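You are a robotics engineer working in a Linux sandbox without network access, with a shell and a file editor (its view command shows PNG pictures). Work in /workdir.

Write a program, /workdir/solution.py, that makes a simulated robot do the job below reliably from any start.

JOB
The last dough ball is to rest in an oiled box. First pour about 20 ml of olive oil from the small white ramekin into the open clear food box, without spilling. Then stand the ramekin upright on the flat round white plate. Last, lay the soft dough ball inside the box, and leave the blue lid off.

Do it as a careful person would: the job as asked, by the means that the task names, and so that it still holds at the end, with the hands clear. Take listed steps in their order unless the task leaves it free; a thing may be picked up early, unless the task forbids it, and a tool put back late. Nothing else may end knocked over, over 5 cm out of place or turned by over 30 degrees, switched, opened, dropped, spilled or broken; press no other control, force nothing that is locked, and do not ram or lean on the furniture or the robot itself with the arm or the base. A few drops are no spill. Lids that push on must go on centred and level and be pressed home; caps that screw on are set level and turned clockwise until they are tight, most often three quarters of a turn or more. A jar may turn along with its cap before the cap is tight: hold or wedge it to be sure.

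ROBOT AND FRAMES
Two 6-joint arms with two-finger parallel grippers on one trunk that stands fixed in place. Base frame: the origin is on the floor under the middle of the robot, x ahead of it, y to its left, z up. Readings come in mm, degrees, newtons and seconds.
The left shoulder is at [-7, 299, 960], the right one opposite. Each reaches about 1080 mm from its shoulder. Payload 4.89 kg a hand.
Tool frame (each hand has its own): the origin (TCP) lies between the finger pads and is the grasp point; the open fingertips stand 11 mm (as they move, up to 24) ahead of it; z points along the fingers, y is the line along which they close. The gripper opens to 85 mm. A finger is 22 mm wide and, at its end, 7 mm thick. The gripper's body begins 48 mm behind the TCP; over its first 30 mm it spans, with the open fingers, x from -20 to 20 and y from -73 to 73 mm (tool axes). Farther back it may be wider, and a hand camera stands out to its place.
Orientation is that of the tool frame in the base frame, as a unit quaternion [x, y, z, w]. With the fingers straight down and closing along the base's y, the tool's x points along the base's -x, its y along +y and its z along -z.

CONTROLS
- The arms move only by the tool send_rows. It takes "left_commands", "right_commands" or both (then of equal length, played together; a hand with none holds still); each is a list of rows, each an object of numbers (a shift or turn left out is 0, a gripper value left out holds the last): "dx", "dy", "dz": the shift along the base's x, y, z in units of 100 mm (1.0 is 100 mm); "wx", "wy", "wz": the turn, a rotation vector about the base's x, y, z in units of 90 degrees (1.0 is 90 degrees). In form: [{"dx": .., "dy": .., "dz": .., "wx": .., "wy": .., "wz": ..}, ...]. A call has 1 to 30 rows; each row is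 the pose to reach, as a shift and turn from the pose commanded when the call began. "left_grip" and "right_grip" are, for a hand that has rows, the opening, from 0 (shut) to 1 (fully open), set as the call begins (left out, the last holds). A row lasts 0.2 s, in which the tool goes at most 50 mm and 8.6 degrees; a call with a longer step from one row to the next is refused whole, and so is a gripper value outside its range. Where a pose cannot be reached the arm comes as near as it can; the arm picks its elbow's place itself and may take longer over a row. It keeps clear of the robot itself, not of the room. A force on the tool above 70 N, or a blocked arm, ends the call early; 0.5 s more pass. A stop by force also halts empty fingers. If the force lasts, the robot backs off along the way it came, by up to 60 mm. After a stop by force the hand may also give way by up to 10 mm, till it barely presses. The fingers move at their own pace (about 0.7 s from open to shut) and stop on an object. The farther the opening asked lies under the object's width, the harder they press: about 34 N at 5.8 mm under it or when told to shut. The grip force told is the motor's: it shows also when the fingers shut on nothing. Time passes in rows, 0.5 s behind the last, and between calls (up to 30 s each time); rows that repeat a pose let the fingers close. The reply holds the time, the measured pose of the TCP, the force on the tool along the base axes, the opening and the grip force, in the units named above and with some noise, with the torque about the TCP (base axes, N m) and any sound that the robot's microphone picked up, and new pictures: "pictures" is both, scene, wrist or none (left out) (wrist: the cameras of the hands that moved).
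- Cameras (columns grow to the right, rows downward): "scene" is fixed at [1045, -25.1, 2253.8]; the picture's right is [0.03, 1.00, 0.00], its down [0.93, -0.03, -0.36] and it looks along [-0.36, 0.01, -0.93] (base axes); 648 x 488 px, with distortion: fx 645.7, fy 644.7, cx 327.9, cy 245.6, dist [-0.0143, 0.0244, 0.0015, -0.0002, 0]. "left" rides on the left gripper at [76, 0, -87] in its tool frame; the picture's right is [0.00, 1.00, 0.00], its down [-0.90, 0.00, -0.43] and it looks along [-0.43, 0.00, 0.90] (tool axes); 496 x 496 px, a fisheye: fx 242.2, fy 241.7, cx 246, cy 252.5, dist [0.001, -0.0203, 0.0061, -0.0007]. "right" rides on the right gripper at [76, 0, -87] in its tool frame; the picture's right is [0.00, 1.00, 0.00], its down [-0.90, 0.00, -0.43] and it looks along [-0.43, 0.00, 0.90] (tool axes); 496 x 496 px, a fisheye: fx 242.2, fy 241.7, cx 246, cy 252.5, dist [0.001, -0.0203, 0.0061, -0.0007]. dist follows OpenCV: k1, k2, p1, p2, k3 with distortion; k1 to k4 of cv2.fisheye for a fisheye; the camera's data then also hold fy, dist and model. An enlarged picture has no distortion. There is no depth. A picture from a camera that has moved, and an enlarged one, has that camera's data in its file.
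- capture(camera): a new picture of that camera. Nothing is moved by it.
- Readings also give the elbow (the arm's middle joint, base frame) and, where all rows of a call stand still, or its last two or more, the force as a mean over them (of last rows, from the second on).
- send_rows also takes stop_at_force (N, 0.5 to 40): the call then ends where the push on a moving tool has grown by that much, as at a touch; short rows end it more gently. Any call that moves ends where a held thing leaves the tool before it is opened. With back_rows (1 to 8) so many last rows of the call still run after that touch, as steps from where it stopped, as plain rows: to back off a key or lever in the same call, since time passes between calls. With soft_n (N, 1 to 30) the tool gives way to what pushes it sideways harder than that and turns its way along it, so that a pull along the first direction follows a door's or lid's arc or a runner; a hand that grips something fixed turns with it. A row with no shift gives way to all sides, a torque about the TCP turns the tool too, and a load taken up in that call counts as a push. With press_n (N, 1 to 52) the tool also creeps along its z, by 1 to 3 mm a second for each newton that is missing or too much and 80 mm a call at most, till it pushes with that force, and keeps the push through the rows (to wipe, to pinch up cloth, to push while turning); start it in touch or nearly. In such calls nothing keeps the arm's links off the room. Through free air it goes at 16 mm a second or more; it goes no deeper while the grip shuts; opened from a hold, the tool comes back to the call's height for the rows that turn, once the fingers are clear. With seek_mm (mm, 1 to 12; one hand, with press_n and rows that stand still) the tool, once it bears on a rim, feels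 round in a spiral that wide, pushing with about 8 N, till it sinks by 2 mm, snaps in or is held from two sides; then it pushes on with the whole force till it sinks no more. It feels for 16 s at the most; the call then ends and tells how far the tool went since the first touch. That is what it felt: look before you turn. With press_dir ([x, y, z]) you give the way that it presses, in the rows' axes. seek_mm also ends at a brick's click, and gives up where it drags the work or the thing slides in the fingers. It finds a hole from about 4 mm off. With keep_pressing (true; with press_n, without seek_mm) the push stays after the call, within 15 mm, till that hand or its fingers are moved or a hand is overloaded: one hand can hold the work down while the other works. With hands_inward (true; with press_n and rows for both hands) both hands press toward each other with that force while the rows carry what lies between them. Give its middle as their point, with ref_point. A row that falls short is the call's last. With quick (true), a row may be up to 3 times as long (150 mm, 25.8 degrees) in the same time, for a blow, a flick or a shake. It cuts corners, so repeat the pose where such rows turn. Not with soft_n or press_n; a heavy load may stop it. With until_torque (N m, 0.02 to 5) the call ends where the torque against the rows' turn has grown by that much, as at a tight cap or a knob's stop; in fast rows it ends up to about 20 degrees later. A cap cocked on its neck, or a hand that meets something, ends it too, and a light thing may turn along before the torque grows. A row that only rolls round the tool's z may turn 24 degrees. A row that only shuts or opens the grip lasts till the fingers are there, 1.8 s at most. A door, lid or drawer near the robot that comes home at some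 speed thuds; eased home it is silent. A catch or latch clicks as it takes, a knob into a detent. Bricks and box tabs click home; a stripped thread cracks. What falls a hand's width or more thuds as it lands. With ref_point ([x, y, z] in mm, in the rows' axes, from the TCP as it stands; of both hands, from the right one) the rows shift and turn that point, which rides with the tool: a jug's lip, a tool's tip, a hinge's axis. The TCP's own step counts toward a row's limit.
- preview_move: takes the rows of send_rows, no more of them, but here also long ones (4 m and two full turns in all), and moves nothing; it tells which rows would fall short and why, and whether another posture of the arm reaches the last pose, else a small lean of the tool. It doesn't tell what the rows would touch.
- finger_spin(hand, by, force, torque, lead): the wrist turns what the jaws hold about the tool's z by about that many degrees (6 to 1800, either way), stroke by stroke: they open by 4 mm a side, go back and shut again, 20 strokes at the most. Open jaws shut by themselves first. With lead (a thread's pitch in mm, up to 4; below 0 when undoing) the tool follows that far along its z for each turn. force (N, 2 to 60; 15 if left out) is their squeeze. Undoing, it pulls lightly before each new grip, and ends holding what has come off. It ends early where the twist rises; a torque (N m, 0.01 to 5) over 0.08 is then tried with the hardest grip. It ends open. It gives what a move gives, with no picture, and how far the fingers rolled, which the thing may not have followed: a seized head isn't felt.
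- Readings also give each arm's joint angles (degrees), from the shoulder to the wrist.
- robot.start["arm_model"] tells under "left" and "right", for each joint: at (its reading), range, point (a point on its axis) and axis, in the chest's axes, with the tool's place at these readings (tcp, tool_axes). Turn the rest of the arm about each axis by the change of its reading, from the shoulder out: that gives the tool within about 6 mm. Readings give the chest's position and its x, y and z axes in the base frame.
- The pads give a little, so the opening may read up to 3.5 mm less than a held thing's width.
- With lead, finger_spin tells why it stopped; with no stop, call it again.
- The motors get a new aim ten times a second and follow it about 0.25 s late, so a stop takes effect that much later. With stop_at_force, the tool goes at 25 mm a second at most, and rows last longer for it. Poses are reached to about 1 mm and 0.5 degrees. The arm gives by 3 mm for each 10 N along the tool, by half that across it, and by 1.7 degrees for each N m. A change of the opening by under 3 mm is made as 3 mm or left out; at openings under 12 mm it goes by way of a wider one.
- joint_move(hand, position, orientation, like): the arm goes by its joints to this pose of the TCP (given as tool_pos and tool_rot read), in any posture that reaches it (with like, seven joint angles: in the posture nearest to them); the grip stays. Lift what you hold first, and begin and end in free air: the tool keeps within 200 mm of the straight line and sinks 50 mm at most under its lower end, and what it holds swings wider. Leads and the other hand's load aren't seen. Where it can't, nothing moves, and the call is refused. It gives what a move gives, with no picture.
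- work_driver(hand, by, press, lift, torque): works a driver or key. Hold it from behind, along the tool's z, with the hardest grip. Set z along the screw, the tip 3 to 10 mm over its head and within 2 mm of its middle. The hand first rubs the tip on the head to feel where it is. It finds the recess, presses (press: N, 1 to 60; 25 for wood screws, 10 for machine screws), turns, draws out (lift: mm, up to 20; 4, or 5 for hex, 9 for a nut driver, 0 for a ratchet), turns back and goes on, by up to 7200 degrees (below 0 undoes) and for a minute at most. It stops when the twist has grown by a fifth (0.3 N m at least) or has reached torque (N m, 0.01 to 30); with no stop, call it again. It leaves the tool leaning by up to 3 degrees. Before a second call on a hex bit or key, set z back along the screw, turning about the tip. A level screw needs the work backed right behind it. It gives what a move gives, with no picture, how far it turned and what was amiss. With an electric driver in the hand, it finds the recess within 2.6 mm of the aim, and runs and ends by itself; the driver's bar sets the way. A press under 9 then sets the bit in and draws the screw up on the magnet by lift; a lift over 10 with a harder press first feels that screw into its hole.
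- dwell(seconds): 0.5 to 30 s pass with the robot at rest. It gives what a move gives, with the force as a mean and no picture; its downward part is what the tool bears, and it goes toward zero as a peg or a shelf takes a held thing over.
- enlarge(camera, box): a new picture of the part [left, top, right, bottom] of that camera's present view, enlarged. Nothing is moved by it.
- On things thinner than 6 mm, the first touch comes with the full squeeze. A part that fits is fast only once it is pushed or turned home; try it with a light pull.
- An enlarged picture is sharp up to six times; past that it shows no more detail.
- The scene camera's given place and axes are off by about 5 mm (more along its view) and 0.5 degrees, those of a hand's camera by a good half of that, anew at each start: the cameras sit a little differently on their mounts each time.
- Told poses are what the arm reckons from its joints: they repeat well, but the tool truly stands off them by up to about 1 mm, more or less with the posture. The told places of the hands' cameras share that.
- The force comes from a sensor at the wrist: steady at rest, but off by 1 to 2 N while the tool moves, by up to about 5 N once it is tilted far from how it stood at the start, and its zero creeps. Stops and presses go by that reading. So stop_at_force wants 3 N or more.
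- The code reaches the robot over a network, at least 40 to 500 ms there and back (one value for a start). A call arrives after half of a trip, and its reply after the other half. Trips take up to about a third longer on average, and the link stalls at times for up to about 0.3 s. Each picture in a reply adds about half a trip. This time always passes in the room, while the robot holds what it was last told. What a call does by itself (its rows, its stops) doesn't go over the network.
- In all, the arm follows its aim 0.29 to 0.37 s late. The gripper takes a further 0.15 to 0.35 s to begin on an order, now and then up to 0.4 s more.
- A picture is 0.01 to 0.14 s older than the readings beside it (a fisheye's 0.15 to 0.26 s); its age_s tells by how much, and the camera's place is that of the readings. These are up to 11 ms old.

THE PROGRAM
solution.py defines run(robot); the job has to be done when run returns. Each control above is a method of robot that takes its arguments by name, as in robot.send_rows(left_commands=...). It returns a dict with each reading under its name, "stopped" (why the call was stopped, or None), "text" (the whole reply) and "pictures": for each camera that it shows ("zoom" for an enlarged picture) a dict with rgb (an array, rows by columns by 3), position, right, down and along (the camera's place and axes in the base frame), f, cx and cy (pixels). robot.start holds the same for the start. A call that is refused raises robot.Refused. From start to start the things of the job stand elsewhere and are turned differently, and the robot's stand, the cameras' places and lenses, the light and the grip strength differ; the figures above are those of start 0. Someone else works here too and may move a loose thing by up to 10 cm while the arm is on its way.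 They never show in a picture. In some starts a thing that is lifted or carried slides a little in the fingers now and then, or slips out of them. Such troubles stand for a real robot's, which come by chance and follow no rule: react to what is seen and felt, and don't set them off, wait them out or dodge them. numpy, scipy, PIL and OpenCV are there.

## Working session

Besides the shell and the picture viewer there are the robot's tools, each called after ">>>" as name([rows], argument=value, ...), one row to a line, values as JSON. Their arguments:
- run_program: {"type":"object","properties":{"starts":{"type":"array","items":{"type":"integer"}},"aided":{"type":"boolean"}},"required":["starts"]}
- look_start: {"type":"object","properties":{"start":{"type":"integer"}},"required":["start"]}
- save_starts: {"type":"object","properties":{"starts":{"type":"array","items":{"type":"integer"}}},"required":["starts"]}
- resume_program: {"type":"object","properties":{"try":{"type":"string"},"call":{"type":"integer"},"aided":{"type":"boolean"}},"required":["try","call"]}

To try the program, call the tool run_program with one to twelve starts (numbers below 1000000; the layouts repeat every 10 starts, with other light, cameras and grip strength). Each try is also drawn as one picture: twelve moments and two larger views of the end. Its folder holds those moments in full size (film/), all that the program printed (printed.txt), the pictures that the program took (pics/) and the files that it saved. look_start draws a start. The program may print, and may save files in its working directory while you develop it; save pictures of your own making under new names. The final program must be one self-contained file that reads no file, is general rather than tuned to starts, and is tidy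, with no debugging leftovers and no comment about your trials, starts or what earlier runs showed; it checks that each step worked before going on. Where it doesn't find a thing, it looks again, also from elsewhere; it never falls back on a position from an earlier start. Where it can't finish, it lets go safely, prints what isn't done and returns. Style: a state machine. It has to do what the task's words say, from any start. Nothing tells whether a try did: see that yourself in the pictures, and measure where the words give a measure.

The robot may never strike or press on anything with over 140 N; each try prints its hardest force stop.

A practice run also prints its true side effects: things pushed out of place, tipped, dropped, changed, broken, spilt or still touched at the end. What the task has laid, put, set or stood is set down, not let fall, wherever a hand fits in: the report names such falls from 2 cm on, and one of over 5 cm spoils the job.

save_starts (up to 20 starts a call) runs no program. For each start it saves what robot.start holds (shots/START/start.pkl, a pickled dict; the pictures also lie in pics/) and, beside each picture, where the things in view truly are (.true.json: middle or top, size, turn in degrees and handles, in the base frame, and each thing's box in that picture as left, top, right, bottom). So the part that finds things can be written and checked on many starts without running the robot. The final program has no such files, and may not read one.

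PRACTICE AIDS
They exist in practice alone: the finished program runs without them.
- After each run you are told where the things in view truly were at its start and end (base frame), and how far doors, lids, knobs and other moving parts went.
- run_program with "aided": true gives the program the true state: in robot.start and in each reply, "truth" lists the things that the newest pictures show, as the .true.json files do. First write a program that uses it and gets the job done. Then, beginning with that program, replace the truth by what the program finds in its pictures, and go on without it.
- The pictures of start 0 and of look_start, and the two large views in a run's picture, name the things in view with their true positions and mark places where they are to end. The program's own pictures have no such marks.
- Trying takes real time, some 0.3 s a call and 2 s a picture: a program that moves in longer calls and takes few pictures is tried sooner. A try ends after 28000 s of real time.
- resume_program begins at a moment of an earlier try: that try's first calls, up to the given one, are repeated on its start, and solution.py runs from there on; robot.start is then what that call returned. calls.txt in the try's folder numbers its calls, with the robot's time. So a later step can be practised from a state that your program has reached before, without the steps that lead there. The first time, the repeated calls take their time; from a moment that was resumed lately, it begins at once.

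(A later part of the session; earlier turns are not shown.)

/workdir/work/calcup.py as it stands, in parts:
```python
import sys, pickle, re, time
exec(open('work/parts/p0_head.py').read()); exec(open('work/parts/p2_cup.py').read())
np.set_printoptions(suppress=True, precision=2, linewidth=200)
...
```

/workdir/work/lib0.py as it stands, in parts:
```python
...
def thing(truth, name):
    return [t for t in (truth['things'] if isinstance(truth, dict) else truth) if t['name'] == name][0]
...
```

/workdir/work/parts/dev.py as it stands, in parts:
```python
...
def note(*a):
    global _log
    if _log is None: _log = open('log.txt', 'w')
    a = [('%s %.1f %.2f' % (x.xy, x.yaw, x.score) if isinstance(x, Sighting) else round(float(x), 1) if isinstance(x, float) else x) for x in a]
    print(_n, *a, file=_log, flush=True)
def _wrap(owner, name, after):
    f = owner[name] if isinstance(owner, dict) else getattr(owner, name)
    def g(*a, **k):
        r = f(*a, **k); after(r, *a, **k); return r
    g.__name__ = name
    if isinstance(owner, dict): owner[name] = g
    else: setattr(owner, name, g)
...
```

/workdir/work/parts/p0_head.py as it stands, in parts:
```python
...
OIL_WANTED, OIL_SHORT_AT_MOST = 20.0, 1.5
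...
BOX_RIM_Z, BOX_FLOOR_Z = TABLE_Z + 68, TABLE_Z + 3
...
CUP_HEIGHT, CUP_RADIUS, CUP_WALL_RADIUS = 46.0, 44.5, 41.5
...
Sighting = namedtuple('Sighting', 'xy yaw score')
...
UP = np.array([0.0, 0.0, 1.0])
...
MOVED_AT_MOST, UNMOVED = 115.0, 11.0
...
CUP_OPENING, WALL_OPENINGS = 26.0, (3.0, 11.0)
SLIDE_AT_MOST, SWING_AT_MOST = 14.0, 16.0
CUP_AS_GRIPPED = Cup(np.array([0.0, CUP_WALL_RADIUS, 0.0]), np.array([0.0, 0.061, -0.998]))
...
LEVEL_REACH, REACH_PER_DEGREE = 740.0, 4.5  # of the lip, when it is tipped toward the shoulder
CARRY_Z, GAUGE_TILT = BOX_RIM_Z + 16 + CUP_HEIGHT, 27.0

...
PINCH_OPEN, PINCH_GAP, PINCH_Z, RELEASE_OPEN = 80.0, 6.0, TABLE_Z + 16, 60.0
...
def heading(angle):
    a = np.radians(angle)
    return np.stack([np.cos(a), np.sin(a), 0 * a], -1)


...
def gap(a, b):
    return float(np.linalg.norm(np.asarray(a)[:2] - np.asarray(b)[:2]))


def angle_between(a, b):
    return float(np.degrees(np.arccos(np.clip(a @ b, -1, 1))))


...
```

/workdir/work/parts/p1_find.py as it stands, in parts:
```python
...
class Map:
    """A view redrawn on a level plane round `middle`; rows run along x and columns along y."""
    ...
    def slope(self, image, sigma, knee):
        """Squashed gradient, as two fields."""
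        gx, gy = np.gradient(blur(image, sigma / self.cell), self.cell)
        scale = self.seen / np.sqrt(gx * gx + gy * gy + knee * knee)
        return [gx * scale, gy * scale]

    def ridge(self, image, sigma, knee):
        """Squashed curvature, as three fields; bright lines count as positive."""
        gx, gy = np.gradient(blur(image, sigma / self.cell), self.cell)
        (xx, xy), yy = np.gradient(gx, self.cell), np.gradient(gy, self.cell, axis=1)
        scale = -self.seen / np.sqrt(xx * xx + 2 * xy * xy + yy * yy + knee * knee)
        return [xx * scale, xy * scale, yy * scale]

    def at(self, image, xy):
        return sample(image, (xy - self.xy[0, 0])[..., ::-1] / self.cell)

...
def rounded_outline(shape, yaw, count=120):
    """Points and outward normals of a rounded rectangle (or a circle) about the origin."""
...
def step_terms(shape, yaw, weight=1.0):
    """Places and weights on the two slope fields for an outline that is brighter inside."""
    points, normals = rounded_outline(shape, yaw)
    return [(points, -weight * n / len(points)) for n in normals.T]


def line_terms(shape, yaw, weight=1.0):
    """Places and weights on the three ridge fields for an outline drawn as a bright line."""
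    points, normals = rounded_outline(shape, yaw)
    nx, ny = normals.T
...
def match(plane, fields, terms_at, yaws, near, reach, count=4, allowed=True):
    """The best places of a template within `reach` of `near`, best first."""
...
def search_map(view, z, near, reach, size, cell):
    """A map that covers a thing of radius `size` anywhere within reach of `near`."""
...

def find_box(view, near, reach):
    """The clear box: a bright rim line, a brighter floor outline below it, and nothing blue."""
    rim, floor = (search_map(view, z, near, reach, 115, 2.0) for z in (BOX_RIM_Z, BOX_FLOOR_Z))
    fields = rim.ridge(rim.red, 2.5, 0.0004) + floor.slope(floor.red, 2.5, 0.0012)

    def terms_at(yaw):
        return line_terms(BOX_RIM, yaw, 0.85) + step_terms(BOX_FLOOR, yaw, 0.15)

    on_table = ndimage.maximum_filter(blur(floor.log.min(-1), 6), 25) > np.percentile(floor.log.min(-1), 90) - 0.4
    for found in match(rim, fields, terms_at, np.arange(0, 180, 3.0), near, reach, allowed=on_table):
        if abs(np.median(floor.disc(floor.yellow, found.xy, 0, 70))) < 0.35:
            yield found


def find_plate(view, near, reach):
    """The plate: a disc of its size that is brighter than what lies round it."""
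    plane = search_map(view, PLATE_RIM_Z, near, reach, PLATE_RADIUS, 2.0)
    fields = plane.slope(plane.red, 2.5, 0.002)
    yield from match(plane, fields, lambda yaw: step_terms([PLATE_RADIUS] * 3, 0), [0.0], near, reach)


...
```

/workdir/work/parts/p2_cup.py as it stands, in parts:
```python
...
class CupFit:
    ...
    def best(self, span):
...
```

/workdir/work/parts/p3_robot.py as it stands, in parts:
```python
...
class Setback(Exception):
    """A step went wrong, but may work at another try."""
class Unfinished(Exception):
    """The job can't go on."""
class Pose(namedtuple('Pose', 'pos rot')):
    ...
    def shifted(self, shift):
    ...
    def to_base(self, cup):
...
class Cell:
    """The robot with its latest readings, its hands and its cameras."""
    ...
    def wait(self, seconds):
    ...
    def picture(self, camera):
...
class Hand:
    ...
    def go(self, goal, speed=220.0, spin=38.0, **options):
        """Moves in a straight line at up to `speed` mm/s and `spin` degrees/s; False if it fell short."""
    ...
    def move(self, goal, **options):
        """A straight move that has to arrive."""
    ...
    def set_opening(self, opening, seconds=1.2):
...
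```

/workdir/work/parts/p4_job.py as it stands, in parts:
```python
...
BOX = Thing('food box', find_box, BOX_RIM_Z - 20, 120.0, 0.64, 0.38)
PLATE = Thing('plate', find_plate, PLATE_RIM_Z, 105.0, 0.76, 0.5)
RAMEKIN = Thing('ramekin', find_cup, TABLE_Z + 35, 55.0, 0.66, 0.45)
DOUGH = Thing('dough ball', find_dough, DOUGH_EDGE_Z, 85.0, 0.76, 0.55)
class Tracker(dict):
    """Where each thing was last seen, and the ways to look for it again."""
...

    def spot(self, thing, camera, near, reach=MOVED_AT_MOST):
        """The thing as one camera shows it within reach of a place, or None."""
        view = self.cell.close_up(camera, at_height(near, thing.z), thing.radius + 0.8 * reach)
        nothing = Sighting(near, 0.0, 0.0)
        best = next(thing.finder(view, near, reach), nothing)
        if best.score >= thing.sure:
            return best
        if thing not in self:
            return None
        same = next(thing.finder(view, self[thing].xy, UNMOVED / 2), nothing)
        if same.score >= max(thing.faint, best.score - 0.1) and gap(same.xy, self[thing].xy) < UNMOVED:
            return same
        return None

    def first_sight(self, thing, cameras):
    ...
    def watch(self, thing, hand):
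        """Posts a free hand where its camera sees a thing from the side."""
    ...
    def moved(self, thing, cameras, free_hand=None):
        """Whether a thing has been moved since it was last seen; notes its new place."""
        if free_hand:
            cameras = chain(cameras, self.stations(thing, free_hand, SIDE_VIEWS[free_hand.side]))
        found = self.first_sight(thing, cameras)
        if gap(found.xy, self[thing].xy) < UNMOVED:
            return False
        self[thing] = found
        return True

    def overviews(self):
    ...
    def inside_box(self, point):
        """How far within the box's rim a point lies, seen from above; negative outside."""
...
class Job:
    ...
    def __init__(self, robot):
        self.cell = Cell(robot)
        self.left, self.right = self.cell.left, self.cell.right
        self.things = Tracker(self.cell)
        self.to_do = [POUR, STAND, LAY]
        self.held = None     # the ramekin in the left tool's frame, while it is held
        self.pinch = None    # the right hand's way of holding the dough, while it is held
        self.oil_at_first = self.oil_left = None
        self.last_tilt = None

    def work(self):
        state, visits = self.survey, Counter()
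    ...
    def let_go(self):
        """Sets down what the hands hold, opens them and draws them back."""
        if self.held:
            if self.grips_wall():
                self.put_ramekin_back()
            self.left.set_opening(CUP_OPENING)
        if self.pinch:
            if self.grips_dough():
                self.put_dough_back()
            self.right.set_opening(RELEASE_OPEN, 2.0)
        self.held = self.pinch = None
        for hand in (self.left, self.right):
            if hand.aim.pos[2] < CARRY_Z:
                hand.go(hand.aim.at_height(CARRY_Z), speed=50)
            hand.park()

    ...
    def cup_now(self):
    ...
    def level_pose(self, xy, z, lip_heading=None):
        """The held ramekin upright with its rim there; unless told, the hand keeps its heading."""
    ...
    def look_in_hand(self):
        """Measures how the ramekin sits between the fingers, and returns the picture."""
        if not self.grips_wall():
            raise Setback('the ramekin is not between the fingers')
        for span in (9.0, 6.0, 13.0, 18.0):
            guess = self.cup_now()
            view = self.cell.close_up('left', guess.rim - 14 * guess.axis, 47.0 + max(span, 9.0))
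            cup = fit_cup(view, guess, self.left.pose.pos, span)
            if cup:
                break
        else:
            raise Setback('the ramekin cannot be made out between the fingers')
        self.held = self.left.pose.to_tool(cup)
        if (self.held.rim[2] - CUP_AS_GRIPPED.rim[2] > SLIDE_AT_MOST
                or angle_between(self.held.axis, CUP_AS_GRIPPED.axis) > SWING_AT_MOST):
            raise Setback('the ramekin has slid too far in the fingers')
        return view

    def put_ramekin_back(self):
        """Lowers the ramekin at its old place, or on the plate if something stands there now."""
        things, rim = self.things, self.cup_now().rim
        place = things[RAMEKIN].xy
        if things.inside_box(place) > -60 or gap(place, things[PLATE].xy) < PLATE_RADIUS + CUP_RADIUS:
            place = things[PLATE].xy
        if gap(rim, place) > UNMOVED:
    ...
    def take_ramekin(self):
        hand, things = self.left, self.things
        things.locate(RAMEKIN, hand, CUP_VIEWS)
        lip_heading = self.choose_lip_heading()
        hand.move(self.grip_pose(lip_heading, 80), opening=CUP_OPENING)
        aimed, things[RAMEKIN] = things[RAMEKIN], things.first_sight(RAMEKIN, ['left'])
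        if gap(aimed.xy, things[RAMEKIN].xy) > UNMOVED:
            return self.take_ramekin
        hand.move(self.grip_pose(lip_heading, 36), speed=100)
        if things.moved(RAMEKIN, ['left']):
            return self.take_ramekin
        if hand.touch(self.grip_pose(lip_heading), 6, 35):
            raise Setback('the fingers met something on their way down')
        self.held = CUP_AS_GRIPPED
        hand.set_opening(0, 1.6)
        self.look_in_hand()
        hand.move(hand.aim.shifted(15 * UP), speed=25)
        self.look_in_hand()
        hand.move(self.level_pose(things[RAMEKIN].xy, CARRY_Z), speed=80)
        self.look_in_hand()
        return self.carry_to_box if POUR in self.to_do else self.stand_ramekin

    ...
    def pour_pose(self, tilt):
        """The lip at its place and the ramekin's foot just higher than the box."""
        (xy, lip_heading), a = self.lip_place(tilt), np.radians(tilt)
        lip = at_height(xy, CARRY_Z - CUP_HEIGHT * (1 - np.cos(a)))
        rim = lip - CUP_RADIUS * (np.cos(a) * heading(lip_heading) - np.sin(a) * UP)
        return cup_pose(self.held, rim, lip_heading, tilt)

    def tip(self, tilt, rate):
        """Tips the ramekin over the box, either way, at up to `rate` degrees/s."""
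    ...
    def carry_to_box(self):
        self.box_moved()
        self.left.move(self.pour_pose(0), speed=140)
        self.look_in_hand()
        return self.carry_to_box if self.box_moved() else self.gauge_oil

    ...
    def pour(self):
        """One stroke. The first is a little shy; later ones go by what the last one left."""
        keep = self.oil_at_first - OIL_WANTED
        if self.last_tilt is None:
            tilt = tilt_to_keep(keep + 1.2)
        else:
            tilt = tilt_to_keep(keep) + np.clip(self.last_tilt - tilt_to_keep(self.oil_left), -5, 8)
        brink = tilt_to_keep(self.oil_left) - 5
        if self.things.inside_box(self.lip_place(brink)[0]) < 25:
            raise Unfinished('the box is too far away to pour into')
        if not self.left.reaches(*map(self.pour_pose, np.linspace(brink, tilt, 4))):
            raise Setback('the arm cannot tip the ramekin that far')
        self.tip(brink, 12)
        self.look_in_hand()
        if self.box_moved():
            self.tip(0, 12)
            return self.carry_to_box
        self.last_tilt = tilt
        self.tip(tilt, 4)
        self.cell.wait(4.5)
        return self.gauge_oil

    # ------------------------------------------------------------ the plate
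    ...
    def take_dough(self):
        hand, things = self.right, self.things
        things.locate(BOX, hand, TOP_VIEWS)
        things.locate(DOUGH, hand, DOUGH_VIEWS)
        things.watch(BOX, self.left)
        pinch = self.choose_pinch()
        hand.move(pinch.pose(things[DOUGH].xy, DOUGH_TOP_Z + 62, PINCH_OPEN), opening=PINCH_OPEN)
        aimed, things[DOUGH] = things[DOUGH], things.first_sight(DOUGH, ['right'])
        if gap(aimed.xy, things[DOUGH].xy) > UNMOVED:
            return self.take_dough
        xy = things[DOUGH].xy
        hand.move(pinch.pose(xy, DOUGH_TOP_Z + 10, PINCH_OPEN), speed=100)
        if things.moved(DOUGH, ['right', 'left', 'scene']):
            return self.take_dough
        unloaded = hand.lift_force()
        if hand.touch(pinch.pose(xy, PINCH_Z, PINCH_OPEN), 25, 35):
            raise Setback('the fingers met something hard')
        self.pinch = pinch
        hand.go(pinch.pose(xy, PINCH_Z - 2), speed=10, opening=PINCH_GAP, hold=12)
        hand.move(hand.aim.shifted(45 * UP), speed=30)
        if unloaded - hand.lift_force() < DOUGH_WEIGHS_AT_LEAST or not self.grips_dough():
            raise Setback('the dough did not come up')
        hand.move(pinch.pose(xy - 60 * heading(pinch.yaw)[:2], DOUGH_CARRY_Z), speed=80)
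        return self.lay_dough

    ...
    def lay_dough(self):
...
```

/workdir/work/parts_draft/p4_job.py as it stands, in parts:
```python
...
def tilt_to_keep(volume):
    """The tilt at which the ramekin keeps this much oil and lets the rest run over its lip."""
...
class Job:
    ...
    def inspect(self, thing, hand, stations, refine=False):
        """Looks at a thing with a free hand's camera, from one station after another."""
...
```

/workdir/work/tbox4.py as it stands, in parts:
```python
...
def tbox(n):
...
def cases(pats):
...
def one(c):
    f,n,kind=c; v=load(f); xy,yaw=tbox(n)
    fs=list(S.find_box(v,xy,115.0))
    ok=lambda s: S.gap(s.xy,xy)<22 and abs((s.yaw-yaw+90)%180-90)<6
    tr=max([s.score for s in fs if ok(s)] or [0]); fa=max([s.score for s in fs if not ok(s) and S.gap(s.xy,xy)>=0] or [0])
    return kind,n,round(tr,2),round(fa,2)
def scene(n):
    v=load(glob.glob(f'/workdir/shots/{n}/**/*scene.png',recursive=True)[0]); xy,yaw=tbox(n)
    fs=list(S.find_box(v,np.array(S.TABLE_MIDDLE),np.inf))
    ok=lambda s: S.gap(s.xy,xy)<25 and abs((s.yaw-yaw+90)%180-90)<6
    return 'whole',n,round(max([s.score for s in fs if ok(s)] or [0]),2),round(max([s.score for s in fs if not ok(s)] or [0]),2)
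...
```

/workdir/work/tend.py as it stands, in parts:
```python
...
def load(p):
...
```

```bash
cd /workdir/work; cat > tbox5.py <<'E'
from tbox4 import *
from scipy import ndimage
from scipy.optimize import minimize
def build(v,xy,var):
    rim,floor=(S.search_map(v,z,xy,135.0,115,2.0) for z in (S.BOX_RIM_Z,S.BOX_FLOOR_Z))
    knee,sig,wf,mask=var
    fields=rim.ridge(rim.red,sig,knee)+floor.slope(floor.red,2.5,0.0012)
    if mask:
        for m,sl in ((rim,slice(0,3)),(floor,slice(3,5))):
            hid=(m.red<np.percentile(m.red,85)-0.9)
            keep=~ndimage.binary_dilation(hid,iterations=3)
            fields[sl]=[f*keep for f in fields[sl]]
    return rim,fields,lambda yaw:S.line_terms(S.BOX_RIM,yaw,1-wf)+S.step_terms(S.BOX_FLOOR,yaw,wf)
def local(rim,fields,terms,xy,yaw):
    return S.match(rim,fields,terms,yaw+np.array([-2.,0,2]),xy,8.0,1)[0]
VARS=[(0.0004,2.5,0.15,0),(0.0004,2.5,0.15,1),(0.0002,2.5,0.15,1),(0.0004,2.0,0.15,1),(0.0008,1.6,0.15,1),(0.0004,2.5,0.35,1),(0.0004,2.0,0.0,1)]
def one(c):
    f,n,kind=c; v=load(f); xy,yaw=tbox(n); out=[]
    for var in VARS:
        rim,fields,terms=build(v,xy,var); rng=np.random.default_rng(n)
        t=local(rim,fields,terms,xy,yaw).score
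        fa=[]
        for k in range(12):
            p=xy+rng.uniform(25,100)*S.heading(rng.uniform(0,360))[:2]; s=local(rim,fields,terms,p,yaw)
            fa.append(s.score if S.gap(s.xy,p)<11 else 0)
        out.append((t,*fa))
    return kind,np.array(out)
if __name__=='__main__':
    cs=[c for c in cases(['017_start4[0-35]','018_*']) if re.match('carry_to_box[23]|pour|lay_dough[23]',c[2])]
    with Pool(2) as p: r=p.map(one,cs)
    a=np.array([x[1] for x in r]); print(a.shape)
    for i,var in enumerate(VARS):
        print(var,'true',np.percentile(a[:,i,0],[0,5,20,50]).round(2).tolist(),'false',np.percentile(a[:,i,1:],[50,90,99,100]).round(2).tolist(),'gap',np.percentile(a[:,i,:1]-a[:,i,1:],[0,1,5]).round(2).tolist())
E
time python3 tbox5.py
```

```text
(48, 7, 13)
(0.0004, 2.5, 0.15, 0) true [0.21, 0.45, 0.52, 0.58] false [0.2, 0.33, 0.44, 0.48] gap [-0.12, 0.0, 0.15]
(0.0004, 2.5, 0.15, 1) true [0.23, 0.43, 0.53, 0.58] false [0.19, 0.32, 0.43, 0.48] gap [-0.12, 0.04, 0.17]
(0.0002, 2.5, 0.15, 1) true [0.23, 0.44, 0.55, 0.59] false [0.21, 0.34, 0.45, 0.52] gap [-0.14, 0.02, 0.16]
(0.0004, 2.0, 0.15, 1) true [0.26, 0.45, 0.55, 0.59] false [0.19, 0.31, 0.43, 0.46] gap [-0.1, 0.06, 0.17]
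(0.0008, 1.6, 0.15, 1) true [0.29, 0.45, 0.55, 0.58] false [0.16, 0.28, 0.39, 0.41] gap [-0.06, 0.07, 0.19]
(0.0004, 2.5, 0.35, 1) true [0.21, 0.39, 0.47, 0.55] false [0.15, 0.27, 0.37, 0.45] gap [-0.05, 0.06, 0.17]
(0.0004, 2.0, 0.0, 1) true [0.28, 0.49, 0.59, 0.63] false [0.22, 0.36, 0.49, 0.54] gap [-0.15, -0.0, 0.13]
real	1m4.272s
user	2m5.473s
sys	0m1.363s
```

```bash
cd /workdir/work; cat > vbox2.py <<'E'
from tbox5 import *
import cv2
cs=[c for c in cases(['018_*']) if re.match('carry_to_box[23]|pour1|lay_dough[23]',c[2])]
rs=[]
for c in cs:
    f,n,kind=c; v=load(f); xy,yaw=tbox(n)
    rim,fields,terms=build(v,xy,(0.0008,1.6,0.15,0)); s=local(rim,fields,terms,xy,yaw); rs.append((s.score,c,s))
rs.sort(key=lambda r:r[0]); tiles=[]
for sc,(f,n,kind),s in rs[:5]+rs[8::8][:3]:
    v=load(f); m=S.Map(v,S.BOX_RIM_Z,s.xy,135,0.675)
    lo,hi=np.percentile(m.red,[35,99]); im=np.clip((m.red-lo+0.1)/(hi-lo+0.1)*255,0,255).astype(np.uint8); im=cv2.cvtColor(im,cv2.COLOR_GRAY2RGB)
    rim,fields,terms=build(v,s.xy,(0.0008,1.6,0.15,0))
    T=S.line_terms(S.BOX_RIM,s.yaw); resp=sum(rim.at(fl,s.xy+p)*w for fl,(p,w) in zip(fields,T))*120
    pts,nor=S.rounded_outline(S.BOX_RIM,s.yaw)
    for p,nn,r in zip(pts,nor,resp):
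        q=(p+8*nn+135)/0.675; cv2.circle(im,(int(q[1]),int(q[0])),2,(0,200,0) if r>0.6 else (230,180,0) if r>0.1 else (255,0,0),-1)
    cv2.putText(im,'%d %s %.2f'%(n,kind,sc),(4,16),0,0.5,(0,0,255),1); tiles.append(im[:400,:400])
Image.fromarray(np.vstack([np.hstack(tiles[:4]),np.hstack(tiles[4:8])])).save('m0.png')
E
python3 vbox2.py
```

```text
(no output)
```

View /workdir/work/m0.png

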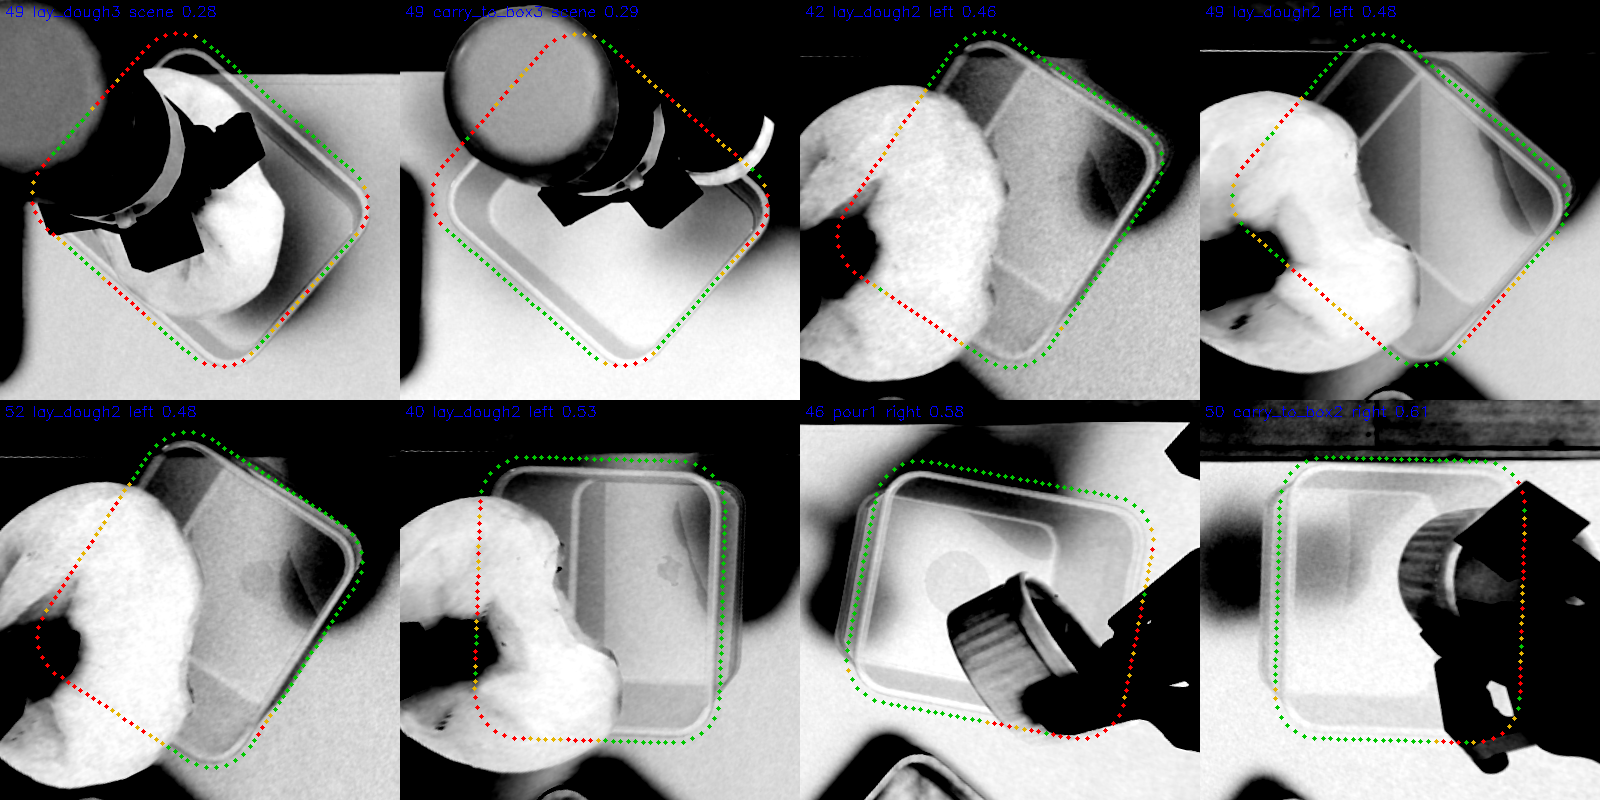

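```bash
cd /workdir/work; cat > tbox6.py <<'E'
from tbox4 import *
import inspect
src=inspect.getsource(S); i=src.index('def find_box'); j=src.index('def find_plate')
VARS=[(2.5,0.0004,0.15),(2.0,0.0004,0.15),(1.6,0.0008,0.15),(1.6,0.0004,0.15),(1.2,0.0008,0.15),(1.6,0.0006,0.3)]
def variant(sig,knee,wf):
    ns=dict(vars(S)); exec(src[i:j].replace('rim.red, 2.5, 0.0004','rim.red, %f, %f'%(sig,knee)).replace('yaw, 0.85','yaw, %f'%(1-wf)).replace('yaw, 0.15','yaw, %f'%wf),ns); return ns['find_box']
F=[variant(*v) for v in VARS]
def one(c):
    f,n,kind=c; v=load(f); xy,yaw=tbox(n); out=[]
    for fb in F:
        fs=list(fb(v,np.array(S.TABLE_MIDDLE),np.inf) if kind=='whole' else fb(v,xy,115.0))
        ok=lambda s: S.gap(s.xy,xy)<25 and abs((s.yaw-yaw+90)%180-90)<6
        out.append((max([s.score for s in fs if ok(s)] or [0]),max([s.score for s in fs if not ok(s)] or [0])))
    return kind,np.array(out)
def group(k):
    if re.match('carry_to_box[23]|pour|lay_dough[23]',k): return None if 'scene' in k else 'hidden'
    if k=='survey1 scene': return 'zoom'
    if 'scene' in k: return None
    return 'top' if re.match('survey[25]|take_dough1|check_dough',k) else 'side'
if __name__=='__main__':
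    cs=[(f,n,group(k)) for f,n,k in cases(['017_start4[35]','018_*']) if group(k) and not (n==51 and k=='survey1 scene')]
    cs+=[(glob.glob(f'/workdir/shots/{n}/**/*scene.png',recursive=True)[0],n,'whole') for n in range(20,60)]
    with Pool(2) as p: r=p.map(one,cs)
    for g in ('whole','zoom','top','side','hidden'):
        a=np.array([x[1] for x in r if x[0]==g]); print(g,len(a))
        for k,var in enumerate(VARS): print('   ',var,'true',np.percentile(a[:,k,0],[0,10,50]).round(2).tolist(),'false',np.percentile(a[:,k,1],[50,100]).round(2).tolist(),'gap',np.percentile(a[:,k,0]-a[:,k,1],[0,10,50]).round(2).tolist())
E
time python3 tbox6.py
```

```text
whole 40
    (2.5, 0.0004, 0.15) true [0.59, 0.65, 0.79] false [0.56, 0.66] gap [0.02, 0.09, 0.22]
    (2.0, 0.0004, 0.15) true [0.56, 0.66, 0.8] false [0.55, 0.66] gap [-0.0, 0.1, 0.24]
    (1.6, 0.0008, 0.15) true [0.0, 0.62, 0.78] false [0.52, 0.62] gap [-0.62, 0.08, 0.24]
    (1.6, 0.0004, 0.15) true [0.0, 0.65, 0.8] false [0.54, 0.65] gap [-0.55, 0.09, 0.25]
    (1.2, 0.0008, 0.15) true [0.0, 0.58, 0.76] false [0.52, 0.68] gap [-0.68, 0.06, 0.24]
    (1.6, 0.0006, 0.3) true [0.55, 0.64, 0.73] false [0.51, 0.57] gap [0.07, 0.12, 0.21]
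zoom 12
    (2.5, 0.0004, 0.15) true [0.63, 0.66, 0.8] false [0.44, 0.55] gap [0.08, 0.28, 0.33]
    (2.0, 0.0004, 0.15) true [0.64, 0.65, 0.78] false [0.42, 0.52] gap [0.25, 0.26, 0.32]
    (1.6, 0.0008, 0.15) true [0.0, 0.6, 0.72] false [0.39, 0.61] gap [-0.61, 0.17, 0.3]
    (1.6, 0.0004, 0.15) true [0.0, 0.63, 0.76] false [0.41, 0.64] gap [-0.64, 0.2, 0.31]
    (1.2, 0.0008, 0.15) true [0.0, 0.06, 0.69] false [0.39, 0.68] gap [-0.68, -0.51, 0.27]
    (1.6, 0.0006, 0.3) true [0.0, 0.62, 0.74] false [0.39, 0.58] gap [-0.58, 0.22, 0.32]
top 36
    (2.5, 0.0004, 0.15) true [0.86, 0.9, 0.94] false [0.49, 0.57] gap [0.35, 0.39, 0.44]
    (2.0, 0.0004, 0.15) true [0.82, 0.88, 0.96] false [0.48, 0.58] gap [0.33, 0.38, 0.46]
    (1.6, 0.0008, 0.15) true [0.73, 0.83, 0.93] false [0.44, 0.53] gap [0.29, 0.36, 0.47]
    (1.6, 0.0004, 0.15) true [0.77, 0.85, 0.96] false [0.47, 0.57] gap [0.29, 0.36, 0.47]
    (1.2, 0.0008, 0.15) true [0.67, 0.8, 0.93] false [0.44, 0.54] gap [0.24, 0.35, 0.47]
    (1.6, 0.0006, 0.3) true [0.74, 0.86, 0.95] false [0.43, 0.51] gap [0.35, 0.42, 0.49]
side 50
    (2.5, 0.0004, 0.15) true [0.69, 0.77, 0.84] false [0.47, 0.6] gap [0.19, 0.28, 0.36]
    (2.0, 0.0004, 0.15) true [0.7, 0.79, 0.84] false [0.47, 0.56] gap [0.2, 0.29, 0.38]
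    (1.6, 0.0008, 0.15) true [0.67, 0.76, 0.82] false [0.44, 0.56] gap [0.19, 0.3, 0.39]
    (1.6, 0.0004, 0.15) true [0.7, 0.79, 0.84] false [0.46, 0.55] gap [0.2, 0.3, 0.39]
    (1.2, 0.0008, 0.15) true [0.0, 0.75, 0.82] false [0.43, 0.72] gap [-0.72, 0.3, 0.4]
    (1.6, 0.0006, 0.3) true [0.0, 0.65, 0.74] false [0.43, 0.69] gap [-0.69, 0.21, 0.32]
hidden 39
    (2.5, 0.0004, 0.15) true [0.0, 0.0, 0.58] false [0.45, 0.57] gap [-0.57, -0.46, 0.13]
    (2.0, 0.0004, 0.15) true [0.0, 0.38, 0.6] false [0.43, 0.58] gap [-0.58, -0.04, 0.15]
    (1.6, 0.0008, 0.15) true [0.0, 0.47, 0.59] false [0.39, 0.56] gap [-0.56, 0.11, 0.19]
    (1.6, 0.0004, 0.15) true [0.0, 0.39, 0.61] false [0.43, 0.58] gap [-0.58, -0.03, 0.16]
    (1.2, 0.0008, 0.15) true [0.0, 0.4, 0.6] false [0.4, 0.55] gap [-0.55, -0.02, 0.2]
    (1.6, 0.0006, 0.3) true [0.0, 0.47, 0.58] false [0.39, 0.52] gap [-0.52, 0.1, 0.18]
real	3m5.072s
user	5m8.893s
sys	0m27.495s
```

```bash
cd /workdir/work; python3 - <<'E'
def sub(p,*pairs):
    s=open(p).read()
    for a,b in pairs:
        assert s.count(a)==1,(a,s.count(a))
        s=s.replace(a,b)
    open(p,'w').write(s)
sub('parts/p1_find.py',("rim.red, 2.5, 0.0004","rim.red, 2.0, 0.0004"))
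sub('parts/p0_head.py',("SLIDE_AT_MOST, SWING_AT_MOST = 14.0, 16.0","SLIDE_AT_MOST, SWING_AT_MOST = 10.0, 14.0"),
 ("CARRY_Z, GAUGE_TILT = BOX_RIM_Z + 16 + CUP_HEIGHT, 27.0","CARRY_Z, GAUGE_TILT = BOX_RIM_Z + 27 + CUP_HEIGHT, 27.0"))
sub('parts/p4_job.py',
('''        if best.score >= thing.sure:
            return best
        if thing not in self:
            return None
        same = next(thing.finder(view, self[thing].xy, UNMOVED / 2), nothing)
        if same.score >= max(thing.faint, best.score - 0.1) and gap(same.xy, self[thing].xy) < UNMOVED:
            return same
        return None
''','''        if thing in self:
            same = best
            if not self.unmoved(thing, best):
                same = next(thing.finder(view, self[thing].xy, UNMOVED / 2), nothing)
            if self.unmoved(thing, same) and same.score >= max(thing.faint, best.score - 0.1):
                return same
        return best if best.score >= thing.sure else None
'''),
('''    def spot(self, thing''','''    def unmoved(self, thing, found):
        turned = abs((found.yaw - self[thing].yaw + 90) % 180 - 90) if thing is BOX else 0
        return gap(found.xy, self[thing].xy) < UNMOVED and turned < 8

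    def spot(self, thing'''),
('''        if gap(found.xy, self[thing].xy) < UNMOVED:
            return False
        self[thing] = found
        return True
''','''        if self.unmoved(thing, found):
            return False
        self[thing] = found
        return True
'''),
("        self.last_tilt = None\n\n","        self.stroke = None   # the left hand's pose at the end of its last pouring stroke\n\n"),
("        self.held = self.pinch = None\n","        self.held = self.pinch = self.stroke = None\n"),
('''        if (self.held.rim[2] - CUP_AS_GRIPPED.rim[2] > SLIDE_AT_MOST
                or angle_between(self.held.axis, CUP_AS_GRIPPED.axis) > SWING_AT_MOST):
            raise Setback('the ramekin has slid too far in the fingers')
        return view
''','''        return view

    def check_hold(self):
        self.look_in_hand()
        if (self.held.rim[2] - CUP_AS_GRIPPED.rim[2] > SLIDE_AT_MOST
                or angle_between(self.held.axis, CUP_AS_GRIPPED.axis) > SWING_AT_MOST):
            raise Setback('the ramekin has slid too far in the fingers')
'''),
('''        self.look_in_hand()
        hand.move(hand.aim.shifted(15 * UP), speed=25)
        self.look_in_hand()
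        hand.move(self.level_pose(things[RAMEKIN].xy, CARRY_Z), speed=80)
        self.look_in_hand()
''','''        self.check_hold()
        hand.move(hand.aim.shifted(15 * UP), speed=25)
        self.check_hold()
        hand.move(self.level_pose(things[RAMEKIN].xy, CARRY_Z), speed=80)
        self.check_hold()
'''),
("CARRY_Z - CUP_HEIGHT * (1 - np.cos(a)))","CARRY_Z - (CUP_HEIGHT + 20) * (1 - np.cos(a)))"),
('''        self.left.move(self.pour_pose(0), speed=140)
        self.look_in_hand()
''','''        self.left.move(self.pour_pose(0), speed=140)
        self.check_hold()
'''),
('''        """One stroke. The first is a little shy; later ones go by what the last one left."""
        keep = self.oil_at_first - OIL_WANTED
        if self.last_tilt is None:
            tilt = tilt_to_keep(keep + 1.2)
        else:
            tilt = tilt_to_keep(keep) + np.clip(self.last_tilt - tilt_to_keep(self.oil_left), -5, 8)
''','''        """One stroke, aimed a little shy. A later one allows for how far the last one missed."""
        tilt = tilt_to_keep(self.oil_at_first - OIL_WANTED + 0.8)
        if self.stroke:
            reached = angle_between(self.stroke.to_base(self.held).axis, UP)
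            tilt += np.clip(reached - tilt_to_keep(self.oil_left), -3, 5)
'''),
('''        self.tip(brink, 12)
        self.look_in_hand()
''','''        self.tip(brink, 12)
        self.check_hold()
'''),
('''        self.last_tilt = tilt
        self.tip(tilt, 4)
        self.cell.wait(4.5)
''','''        self.tip(tilt, 4)
        self.cell.wait(4.5)
        self.stroke = self.left.pose
'''),
('''        things.watch(BOX, self.left)
''','''        aside = things.watch(BOX, self.left)
        if gap(aside.xy, things[BOX].xy) < 2 * UNMOVED:
            things[BOX] = things[BOX]._replace(xy=(things[BOX].xy + aside.xy) / 2)
'''),
)
E
cat > parts/inject.py <<'E'


# ---- fault injection, development only
import os, re
_m = re.findall(r'start(\d+)', os.getcwd() + ' ' + os.path.realpath('.'))
_START = int(_m[-1]) if _m else None
_done = set()
def _once(key):
    if key in _done: return False
    _done.add(key); note('INJECT', key); return True
def _before(owner, name, f):
    g = getattr(owner, name)
    def h(self, *a, **k):
        f(self, *a, **k); return g(self, *a, **k)
    setattr(owner, name, h)
def _fool(job, thing, dx, dy, dyaw=0):
    s = job.things[thing]; job.things[thing] = Sighting(s.xy + [dx, dy], s.yaw + dyaw, s.score)
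def _scenario(k):
    if k == 0:   # the ramekin slips out after the short lift; the dough after its first lift
        n = [0]
        def a(job):
            n[0] += 1
            if n[0] == 2 and _once('slip cup'): job.left.set_opening(20); job.left.go(job.left.aim.shifted(20 * UP)); job.left.set_opening(0)
        _before(Job, 'check_hold', a)
        def b(job):
            if job.pinch and job.right.aim.pos[2] < 1010 and _once('slip dough'): job.right.set_opening(70, 2); job.right.go(job.right.aim.shifted(20 * UP)); job.right.set_opening(PINCH_GAP); job.cell.wait(.6)
        _before(Job, 'grips_dough', b)
    if k == 1:   # setbacks while holding, over the box
        def a(job):
            if abs(angle_between(job.cup_now().axis, UP) - 38) < 6 and _once('setback at brink'): raise Setback('injected')
        _before(Job, 'check_hold', a)
        def b(job):
            if job.things.inside_box(job.right.aim.pos) > 30 and _once('setback over box'): raise Setback('injected')
        _before(Job, 'check_carrying', b)
    if k == 2:   # the ramekin and the dough are not where they were measured
        _wrap(Job, 'choose_lip_heading', lambda r, job: _once('cup') and _fool(job, RAMEKIN, -40, 80))
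        _wrap(Job, 'choose_pinch', lambda r, job: _once('dough') and _fool(job, DOUGH, -80, 50))
    if k == 3:   # the box and the plate are not where they were measured when the hand arrives
        _wrap(Job, 'box_moved', lambda r, job: _once('box') and _fool(job, BOX, 70, 60, 10))
        _wrap(Job, 'plate_moved', lambda r, job: _once('plate') and _fool(job, PLATE, 20, -90))
        g = Tracker.moved
        def m(t, thing, cameras, hand=None):
            r = g(t, thing, cameras, hand)
            if thing is BOX and hand and hand.side == 'left' and _once('box2'): t[BOX] = t[BOX]._replace(xy=t[BOX].xy + [40, -50])
            return r
        Tracker.moved = m
    if k == 4:   # the scene camera shows nothing
        g = Cell.view
        def v(cell, camera, picture):
            return g(cell, camera, {**picture, 'rgb': np.full_like(picture['rgb'], 128)} if camera == 'scene' else picture)
        Cell.view = v
    if k == 5: globals()['OIL_WANTED'] = 28.0
    if k == 6: globals()['OIL_WANTED'] = 8.0
    if k == 7:   # small moves
        _wrap(Job, 'choose_lip_heading', lambda r, job: _once('cup') and _fool(job, RAMEKIN, 18, -12))
        _wrap(Job, 'box_moved', lambda r, job: _once('box') and _fool(job, BOX, 0, -30))
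        _wrap(Job, 'plate_moved', lambda r, job: _once('plate') and _fool(job, PLATE, 25, 10))
        _wrap(Job, 'choose_pinch', lambda r, job: _once('dough') and _fool(job, DOUGH, -10, 25))
        g = Tracker.moved
        def m(t, thing, cameras, hand=None):
            r = g(t, thing, cameras, hand)
            if thing is BOX and hand and hand.side == 'left' and _once('box2'): t[BOX] = t[BOX]._replace(xy=t[BOX].xy + [0, 25])
            return r
        Tracker.moved = m
    if k == 8:   # setbacks at the plate, and a give-up with the dough in hand
        _wrap(Job, 'plate_moved', lambda r, job: job.cup_now().rim[2] < 1000 and _once('plate') and (_ for _ in ()).throw(Setback('injected')))
        def b(job):
            if _once('give up'): raise Unfinished('injected')
        _before(Job, 'check_carrying', b)
    if k == 9:   # the dough slips out on its way, and the ramekin is set down off the plate
        def b(job):
            if _once('slip dough'): job.right.go(job.right.aim.shifted(-50 * UP)); job.right.set_opening(70, 2); job.right.go(job.right.aim.shifted(50 * UP)); job.right.set_opening(PINCH_GAP); job.cell.wait(.6)
        _before(Job, 'check_carrying', b)
        def a(job):
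            if _once('setback after pour'): raise Setback('injected')
        _before(Job, 'stand_ramekin', a)
_run = run
def run(robot):
    if _START is None: print(os.getcwd()); return
    _scenario((_START // 10 + _START) % 10); print('scenario', (_START // 10 + _START) % 10)
    _run(robot)
E
sh build.sh dev.py inject.py
```

```text
(no output)
```

>>> run_program(starts=[0])

```text
start 0: the program ran to its end; ended at 345 s after 219 calls; force stops 0; side effects: none; picture: runs/019_start0/film.png
truly, at the start (base frame, mm): oil ramekin middle [679.0, 12.0, 923.0], turned 70.0 degrees; food box middle [607.0, -184.0, 934.0], turned -2.0 degrees; side plate middle [650.0, 230.0, 910.0], turned -90.0 degrees; dough ball middle [885.0, -229.0, 917.0]
truly, at the end (base frame, mm): oil ramekin middle [645.0, 232.0, 929.0], turned 75.0 degrees; food box middle [607.0, -184.0, 934.0], turned -2.0 degrees; side plate middle [650.0, 230.0, 910.0], turned -90.0 degrees; dough ball middle [607.0, -181.0, 922.0]; lid middle [650.0, -450.0, 918.0], turned -90.0 degrees
truly, parts that move: kitchen scale tare button slides from 0 (shut) to 2 (open) mm: -0 at the start, -0 to -0 on the way, -0 at the end
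scenario 0
Setback: the ramekin is not between the fingers.
Setback: the dough did not come up.
Oil poured: 19.9 of 33.7 ml.
All done.
```

>>> run_program(starts=[1,2,3,4,5,6,7,8,9])

```text
start 1: the program ran to its end; ended at 357 s after 243 calls; force stops 0; side effects: none; picture: runs/020_start1/film.png
truly, at the start (base frame, mm): oil ramekin middle [590.0, 100.0, 923.0], turned -90.0 degrees; food box middle [535.0, -72.0, 934.0], turned 76.0 degrees; side plate middle [563.0, 269.0, 910.0], turned -83.0 degrees; dough ball middle [835.0, -179.0, 917.0]; lid middle [600.0, -400.0, 918.0], turned -90.0 degrees; basil sprig middle [762.0, 413.0, 997.0], turned -111.0 degrees
truly, at the end (base frame, mm): oil ramekin middle [564.0, 270.0, 929.0], turned -90.0 degrees; food box middle [534.0, -75.0, 934.0], turned 77.0 degrees; side plate middle [563.0, 269.0, 910.0], turned -83.0 degrees; dough ball middle [537.0, -72.0, 928.0]; lid middle [600.0, -400.0, 918.0], turned -90.0 degrees; basil sprig middle [720.0, 476.0, 989.0], turned -85.0 degrees; basil sprig middle [762.0, 413.0, 997.0], turned -111.0 degrees; basil sprig middle [753.0, 504.0, 999.0], turned -103.0 degrees
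scenario 1
Setback: injected.
Setback: injected.
Oil poured: 19.5 of 34.8 ml.
All done.

start 2: the program ran to its end; ended at 207 s after 158 calls; force stops 0; side effects: none; picture: runs/020_start2/film.png
truly, at the start (base frame, mm): oil ramekin middle [666.0, 70.0, 923.0], turned -66.0 degrees; food box middle [653.0, -129.0, 934.0], turned -33.0 degrees; side plate middle [645.0, 308.0, 910.0], turned -90.0 degrees; dough ball middle [935.0, -229.0, 917.0]
truly, at the end (base frame, mm): oil ramekin middle [643.0, 312.0, 929.0], turned -64.0 degrees; food box middle [653.0, -129.0, 934.0], turned -33.0 degrees; side plate middle [645.0, 308.0, 910.0], turned -90.0 degrees; dough ball middle [652.0, -129.0, 921.0]
truly, parts that move: kitchen scale tare button slides from 0 (shut) to 2 (open) mm: -0 at the start, -0 to -0 on the way, -0 at the end
scenario 2
Oil poured: 20.3 of 33.6 ml.
All done.

start 3: the program ran to its end; ended at 254 s after 150 calls; force stops 0; side effects: none; picture: runs/020_start3/film.png
truly, at the start (base frame, mm): oil ramekin middle [736.0, 69.0, 923.0], turned 163.0 degrees; food box middle [686.0, -149.0, 934.0], turned 82.0 degrees; side plate middle [632.0, 326.0, 910.0], turned 87.0 degrees; dough ball middle [935.0, -279.0, 917.0]; basil sprig middle [820.0, 376.0, 989.0], turned -85.0 degrees; lid middle [700.0, -500.0, 918.0], turned -90.0 degrees; basil sprig middle [862.0, 313.0, 997.0], turned -111.0 degrees; basil sprig middle [853.0, 404.0, 999.0], turned -103.0 degrees
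truly, at the end (base frame, mm): oil ramekin middle [636.0, 328.0, 929.0], turned 172.0 degrees; food box middle [687.0, -148.0, 934.0], turned 82.0 degrees; side plate middle [632.0, 326.0, 910.0], turned 87.0 degrees; dough ball middle [691.0, -144.0, 921.0]
scenario 3
Oil poured: 21.2 of 34.7 ml.
All done.

start 4: the program ran to its end; ended at 284 s after 174 calls; force stops 0; side effects: none; picture: runs/020_start4/film.png
truly, at the start (base frame, mm): oil ramekin middle [682.0, 78.0, 923.0], turned 179.0 degrees; food box middle [591.0, -130.0, 934.0], turned -54.0 degrees; side plate middle [580.0, 417.0, 910.0], turned 174.0 degrees; dough ball middle [885.0, -179.0, 917.0]; lid middle [650.0, -400.0, 918.0], turned -90.0 degrees; basil sprig middle [812.0, 413.0, 997.0], turned -111.0 degrees; basil sprig middle [770.0, 476.0, 989.0], turned -85.0 degrees
truly, at the end (base frame, mm): oil ramekin middle [583.0, 421.0, 929.0], turned 173.0 degrees; food box middle [591.0, -130.0, 934.0], turned -54.0 degrees; side plate middle [580.0, 417.0, 910.0], turned 174.0 degrees; dough ball middle [590.0, -128.0, 921.0]; lid middle [650.0, -400.0, 918.0], turned -90.0 degrees
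truly, parts that move: kitchen scale tare button slides from 0 (shut) to 2 (open) mm: -0 at the start, -0 to -0 on the way, -0 at the end
scenario 4
Oil poured: 19.3 of 34.7 ml.
All done.

start 5: the program ran to its end; ended at 220 s after 135 calls; force stops 0; side effects: none; picture: runs/020_start5/film.png
truly, at the start (base frame, mm): oil ramekin middle [715.0, 61.0, 923.0], turned -57.0 degrees; food box middle [641.0, -173.0, 934.0], turned 168.0 degrees; side plate middle [641.0, 320.0, 910.0], turned 6.0 degrees; dough ball middle [935.0, -179.0, 917.0]; lid middle [700.0, -400.0, 918.0], turned -90.0 degrees
truly, at the end (base frame, mm): oil ramekin middle [643.0, 320.0, 929.0], turned -63.0 degrees; food box middle [641.0, -173.0, 934.0], turned 168.0 degrees; side plate middle [641.0, 320.0, 910.0], turned 6.0 degrees; dough ball middle [646.0, -174.0, 922.0]
scenario 5
Oil poured: 27.0 of 34.3 ml.
All done.

start 6: the program ran to its end; ended at 242 s after 144 calls; force stops 0; side effects: none; picture: runs/020_start6/film.png
truly, at the start (base frame, mm): oil ramekin middle [642.0, -6.0, 923.0], turned 94.0 degrees; food box middle [639.0, -205.0, 934.0], turned 79.0 degrees; side plate middle [607.0, 240.0, 910.0], turned 89.0 degrees; dough ball middle [885.0, -229.0, 917.0]; lid middle [650.0, -450.0, 918.0], turned -90.0 degrees
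truly, at the end (base frame, mm): oil ramekin middle [605.0, 241.0, 929.0], turned 98.0 degrees; food box middle [639.0, -205.0, 934.0], turned 79.0 degrees; side plate middle [607.0, 240.0, 910.0], turned 89.0 degrees; dough ball middle [642.0, -204.0, 921.0]; lid middle [650.0, -450.0, 918.0], turned -90.0 degrees
truly, parts that move: kitchen scale tare button slides from 0 (shut) to 2 (open) mm: -0 at the start, -0 to -0 on the way, -0 at the end
scenario 6
Oil poured: 7.7 of 34.2 ml.
All done.

start 7: the program ran to its end; ended at 282 s after 175 calls; force stops 0; side effects: none; picture: runs/020_start7/film.png
truly, at the start (base frame, mm): oil ramekin middle [615.0, -43.0, 923.0], turned 78.0 degrees; food box middle [547.0, -254.0, 934.0], turned 10.0 degrees; side plate middle [527.0, 199.0, 910.0], turned 96.0 degrees; dough ball middle [835.0, -279.0, 917.0]
truly, at the end (base frame, mm): oil ramekin middle [534.0, 201.0, 929.0], turned 72.0 degrees; food box middle [547.0, -254.0, 934.0], turned 10.0 degrees; side plate middle [527.0, 199.0, 910.0], turned 96.0 degrees; dough ball middle [548.0, -249.0, 923.0]; lid middle [600.0, -500.0, 918.0], turned -90.0 degrees; basil sprig middle [720.0, 376.0, 989.0], turned -85.0 degrees; basil sprig middle [753.0, 404.0, 999.0], turned -103.0 degrees
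truly, parts that move: kitchen scale tare button slides from 0 (shut) to 2 (open) mm: -0 at the start, -0 to -0 on the way, -0 at the end
scenario 7
Oil poured: 19.8 of 34.6 ml.
All done.

start 8: the program ran to its end; ended at 254 s after 171 calls; force stops 0; side effects: none; picture: runs/020_start8/film.png
truly, at the start (base frame, mm): oil ramekin middle [547.0, 222.0, 923.0], turned -145.0 degrees; food box middle [527.0, -105.0, 934.0], turned -96.0 degrees; side plate middle [524.0, 447.0, 910.0], turned 93.0 degrees; dough ball middle [835.0, -179.0, 917.0]
truly, at the end (base frame, mm): oil ramekin middle [528.0, 446.0, 929.0], turned -158.0 degrees; food box middle [527.0, -105.0, 934.0], turned -96.0 degrees; side plate middle [524.0, 447.0, 910.0], turned 93.0 degrees; dough ball middle [827.0, -179.0, 919.0]; lid middle [600.0, -400.0, 918.0], turned -90.0 degrees; basil sprig middle [720.0, 476.0, 989.0], turned -85.0 degrees; basil sprig middle [762.0, 413.0, 997.0], turned -111.0 degrees; basil sprig middle [753.0, 504.0, 999.0], turned -103.0 degrees
truly, parts that move: kitchen scale tare button slides from 0 (shut) to 2 (open) mm: -0 at the start, -0 to -0 on the way, -0 at the end
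scenario 8
Setback: injected.
Giving up: injected.
Oil poured: 21.1 of 34.5 ml.
Not done: lay the dough in the box.

start 9: the program ran to its end; ended at 307 s after 221 calls; force stops 0; side effects: none; picture: runs/020_start9/film.png
truly, at the start (base frame, mm): oil ramekin middle [676.0, -26.0, 923.0], turned 159.0 degrees; food box middle [609.0, -253.0, 934.0], turned 49.0 degrees; side plate middle [650.0, 180.0, 910.0], turned -90.0 degrees; dough ball middle [885.0, -279.0, 917.0]; lid middle [650.0, -500.0, 918.0], turned -90.0 degrees
truly, at the end (base frame, mm): oil ramekin middle [650.0, 179.0, 929.0], turned 150.0 degrees; food box middle [609.0, -253.0, 934.0], turned 49.0 degrees; side plate middle [650.0, 180.0, 910.0], turned -90.0 degrees; dough ball middle [610.0, -253.0, 929.0]; lid middle [650.0, -500.0, 918.0], turned -90.0 degrees
scenario 9
Setback: injected.
Setback: the dough has slipped out of the fingers.
Oil poured: 19.9 of 33.9 ml.
All done.
```

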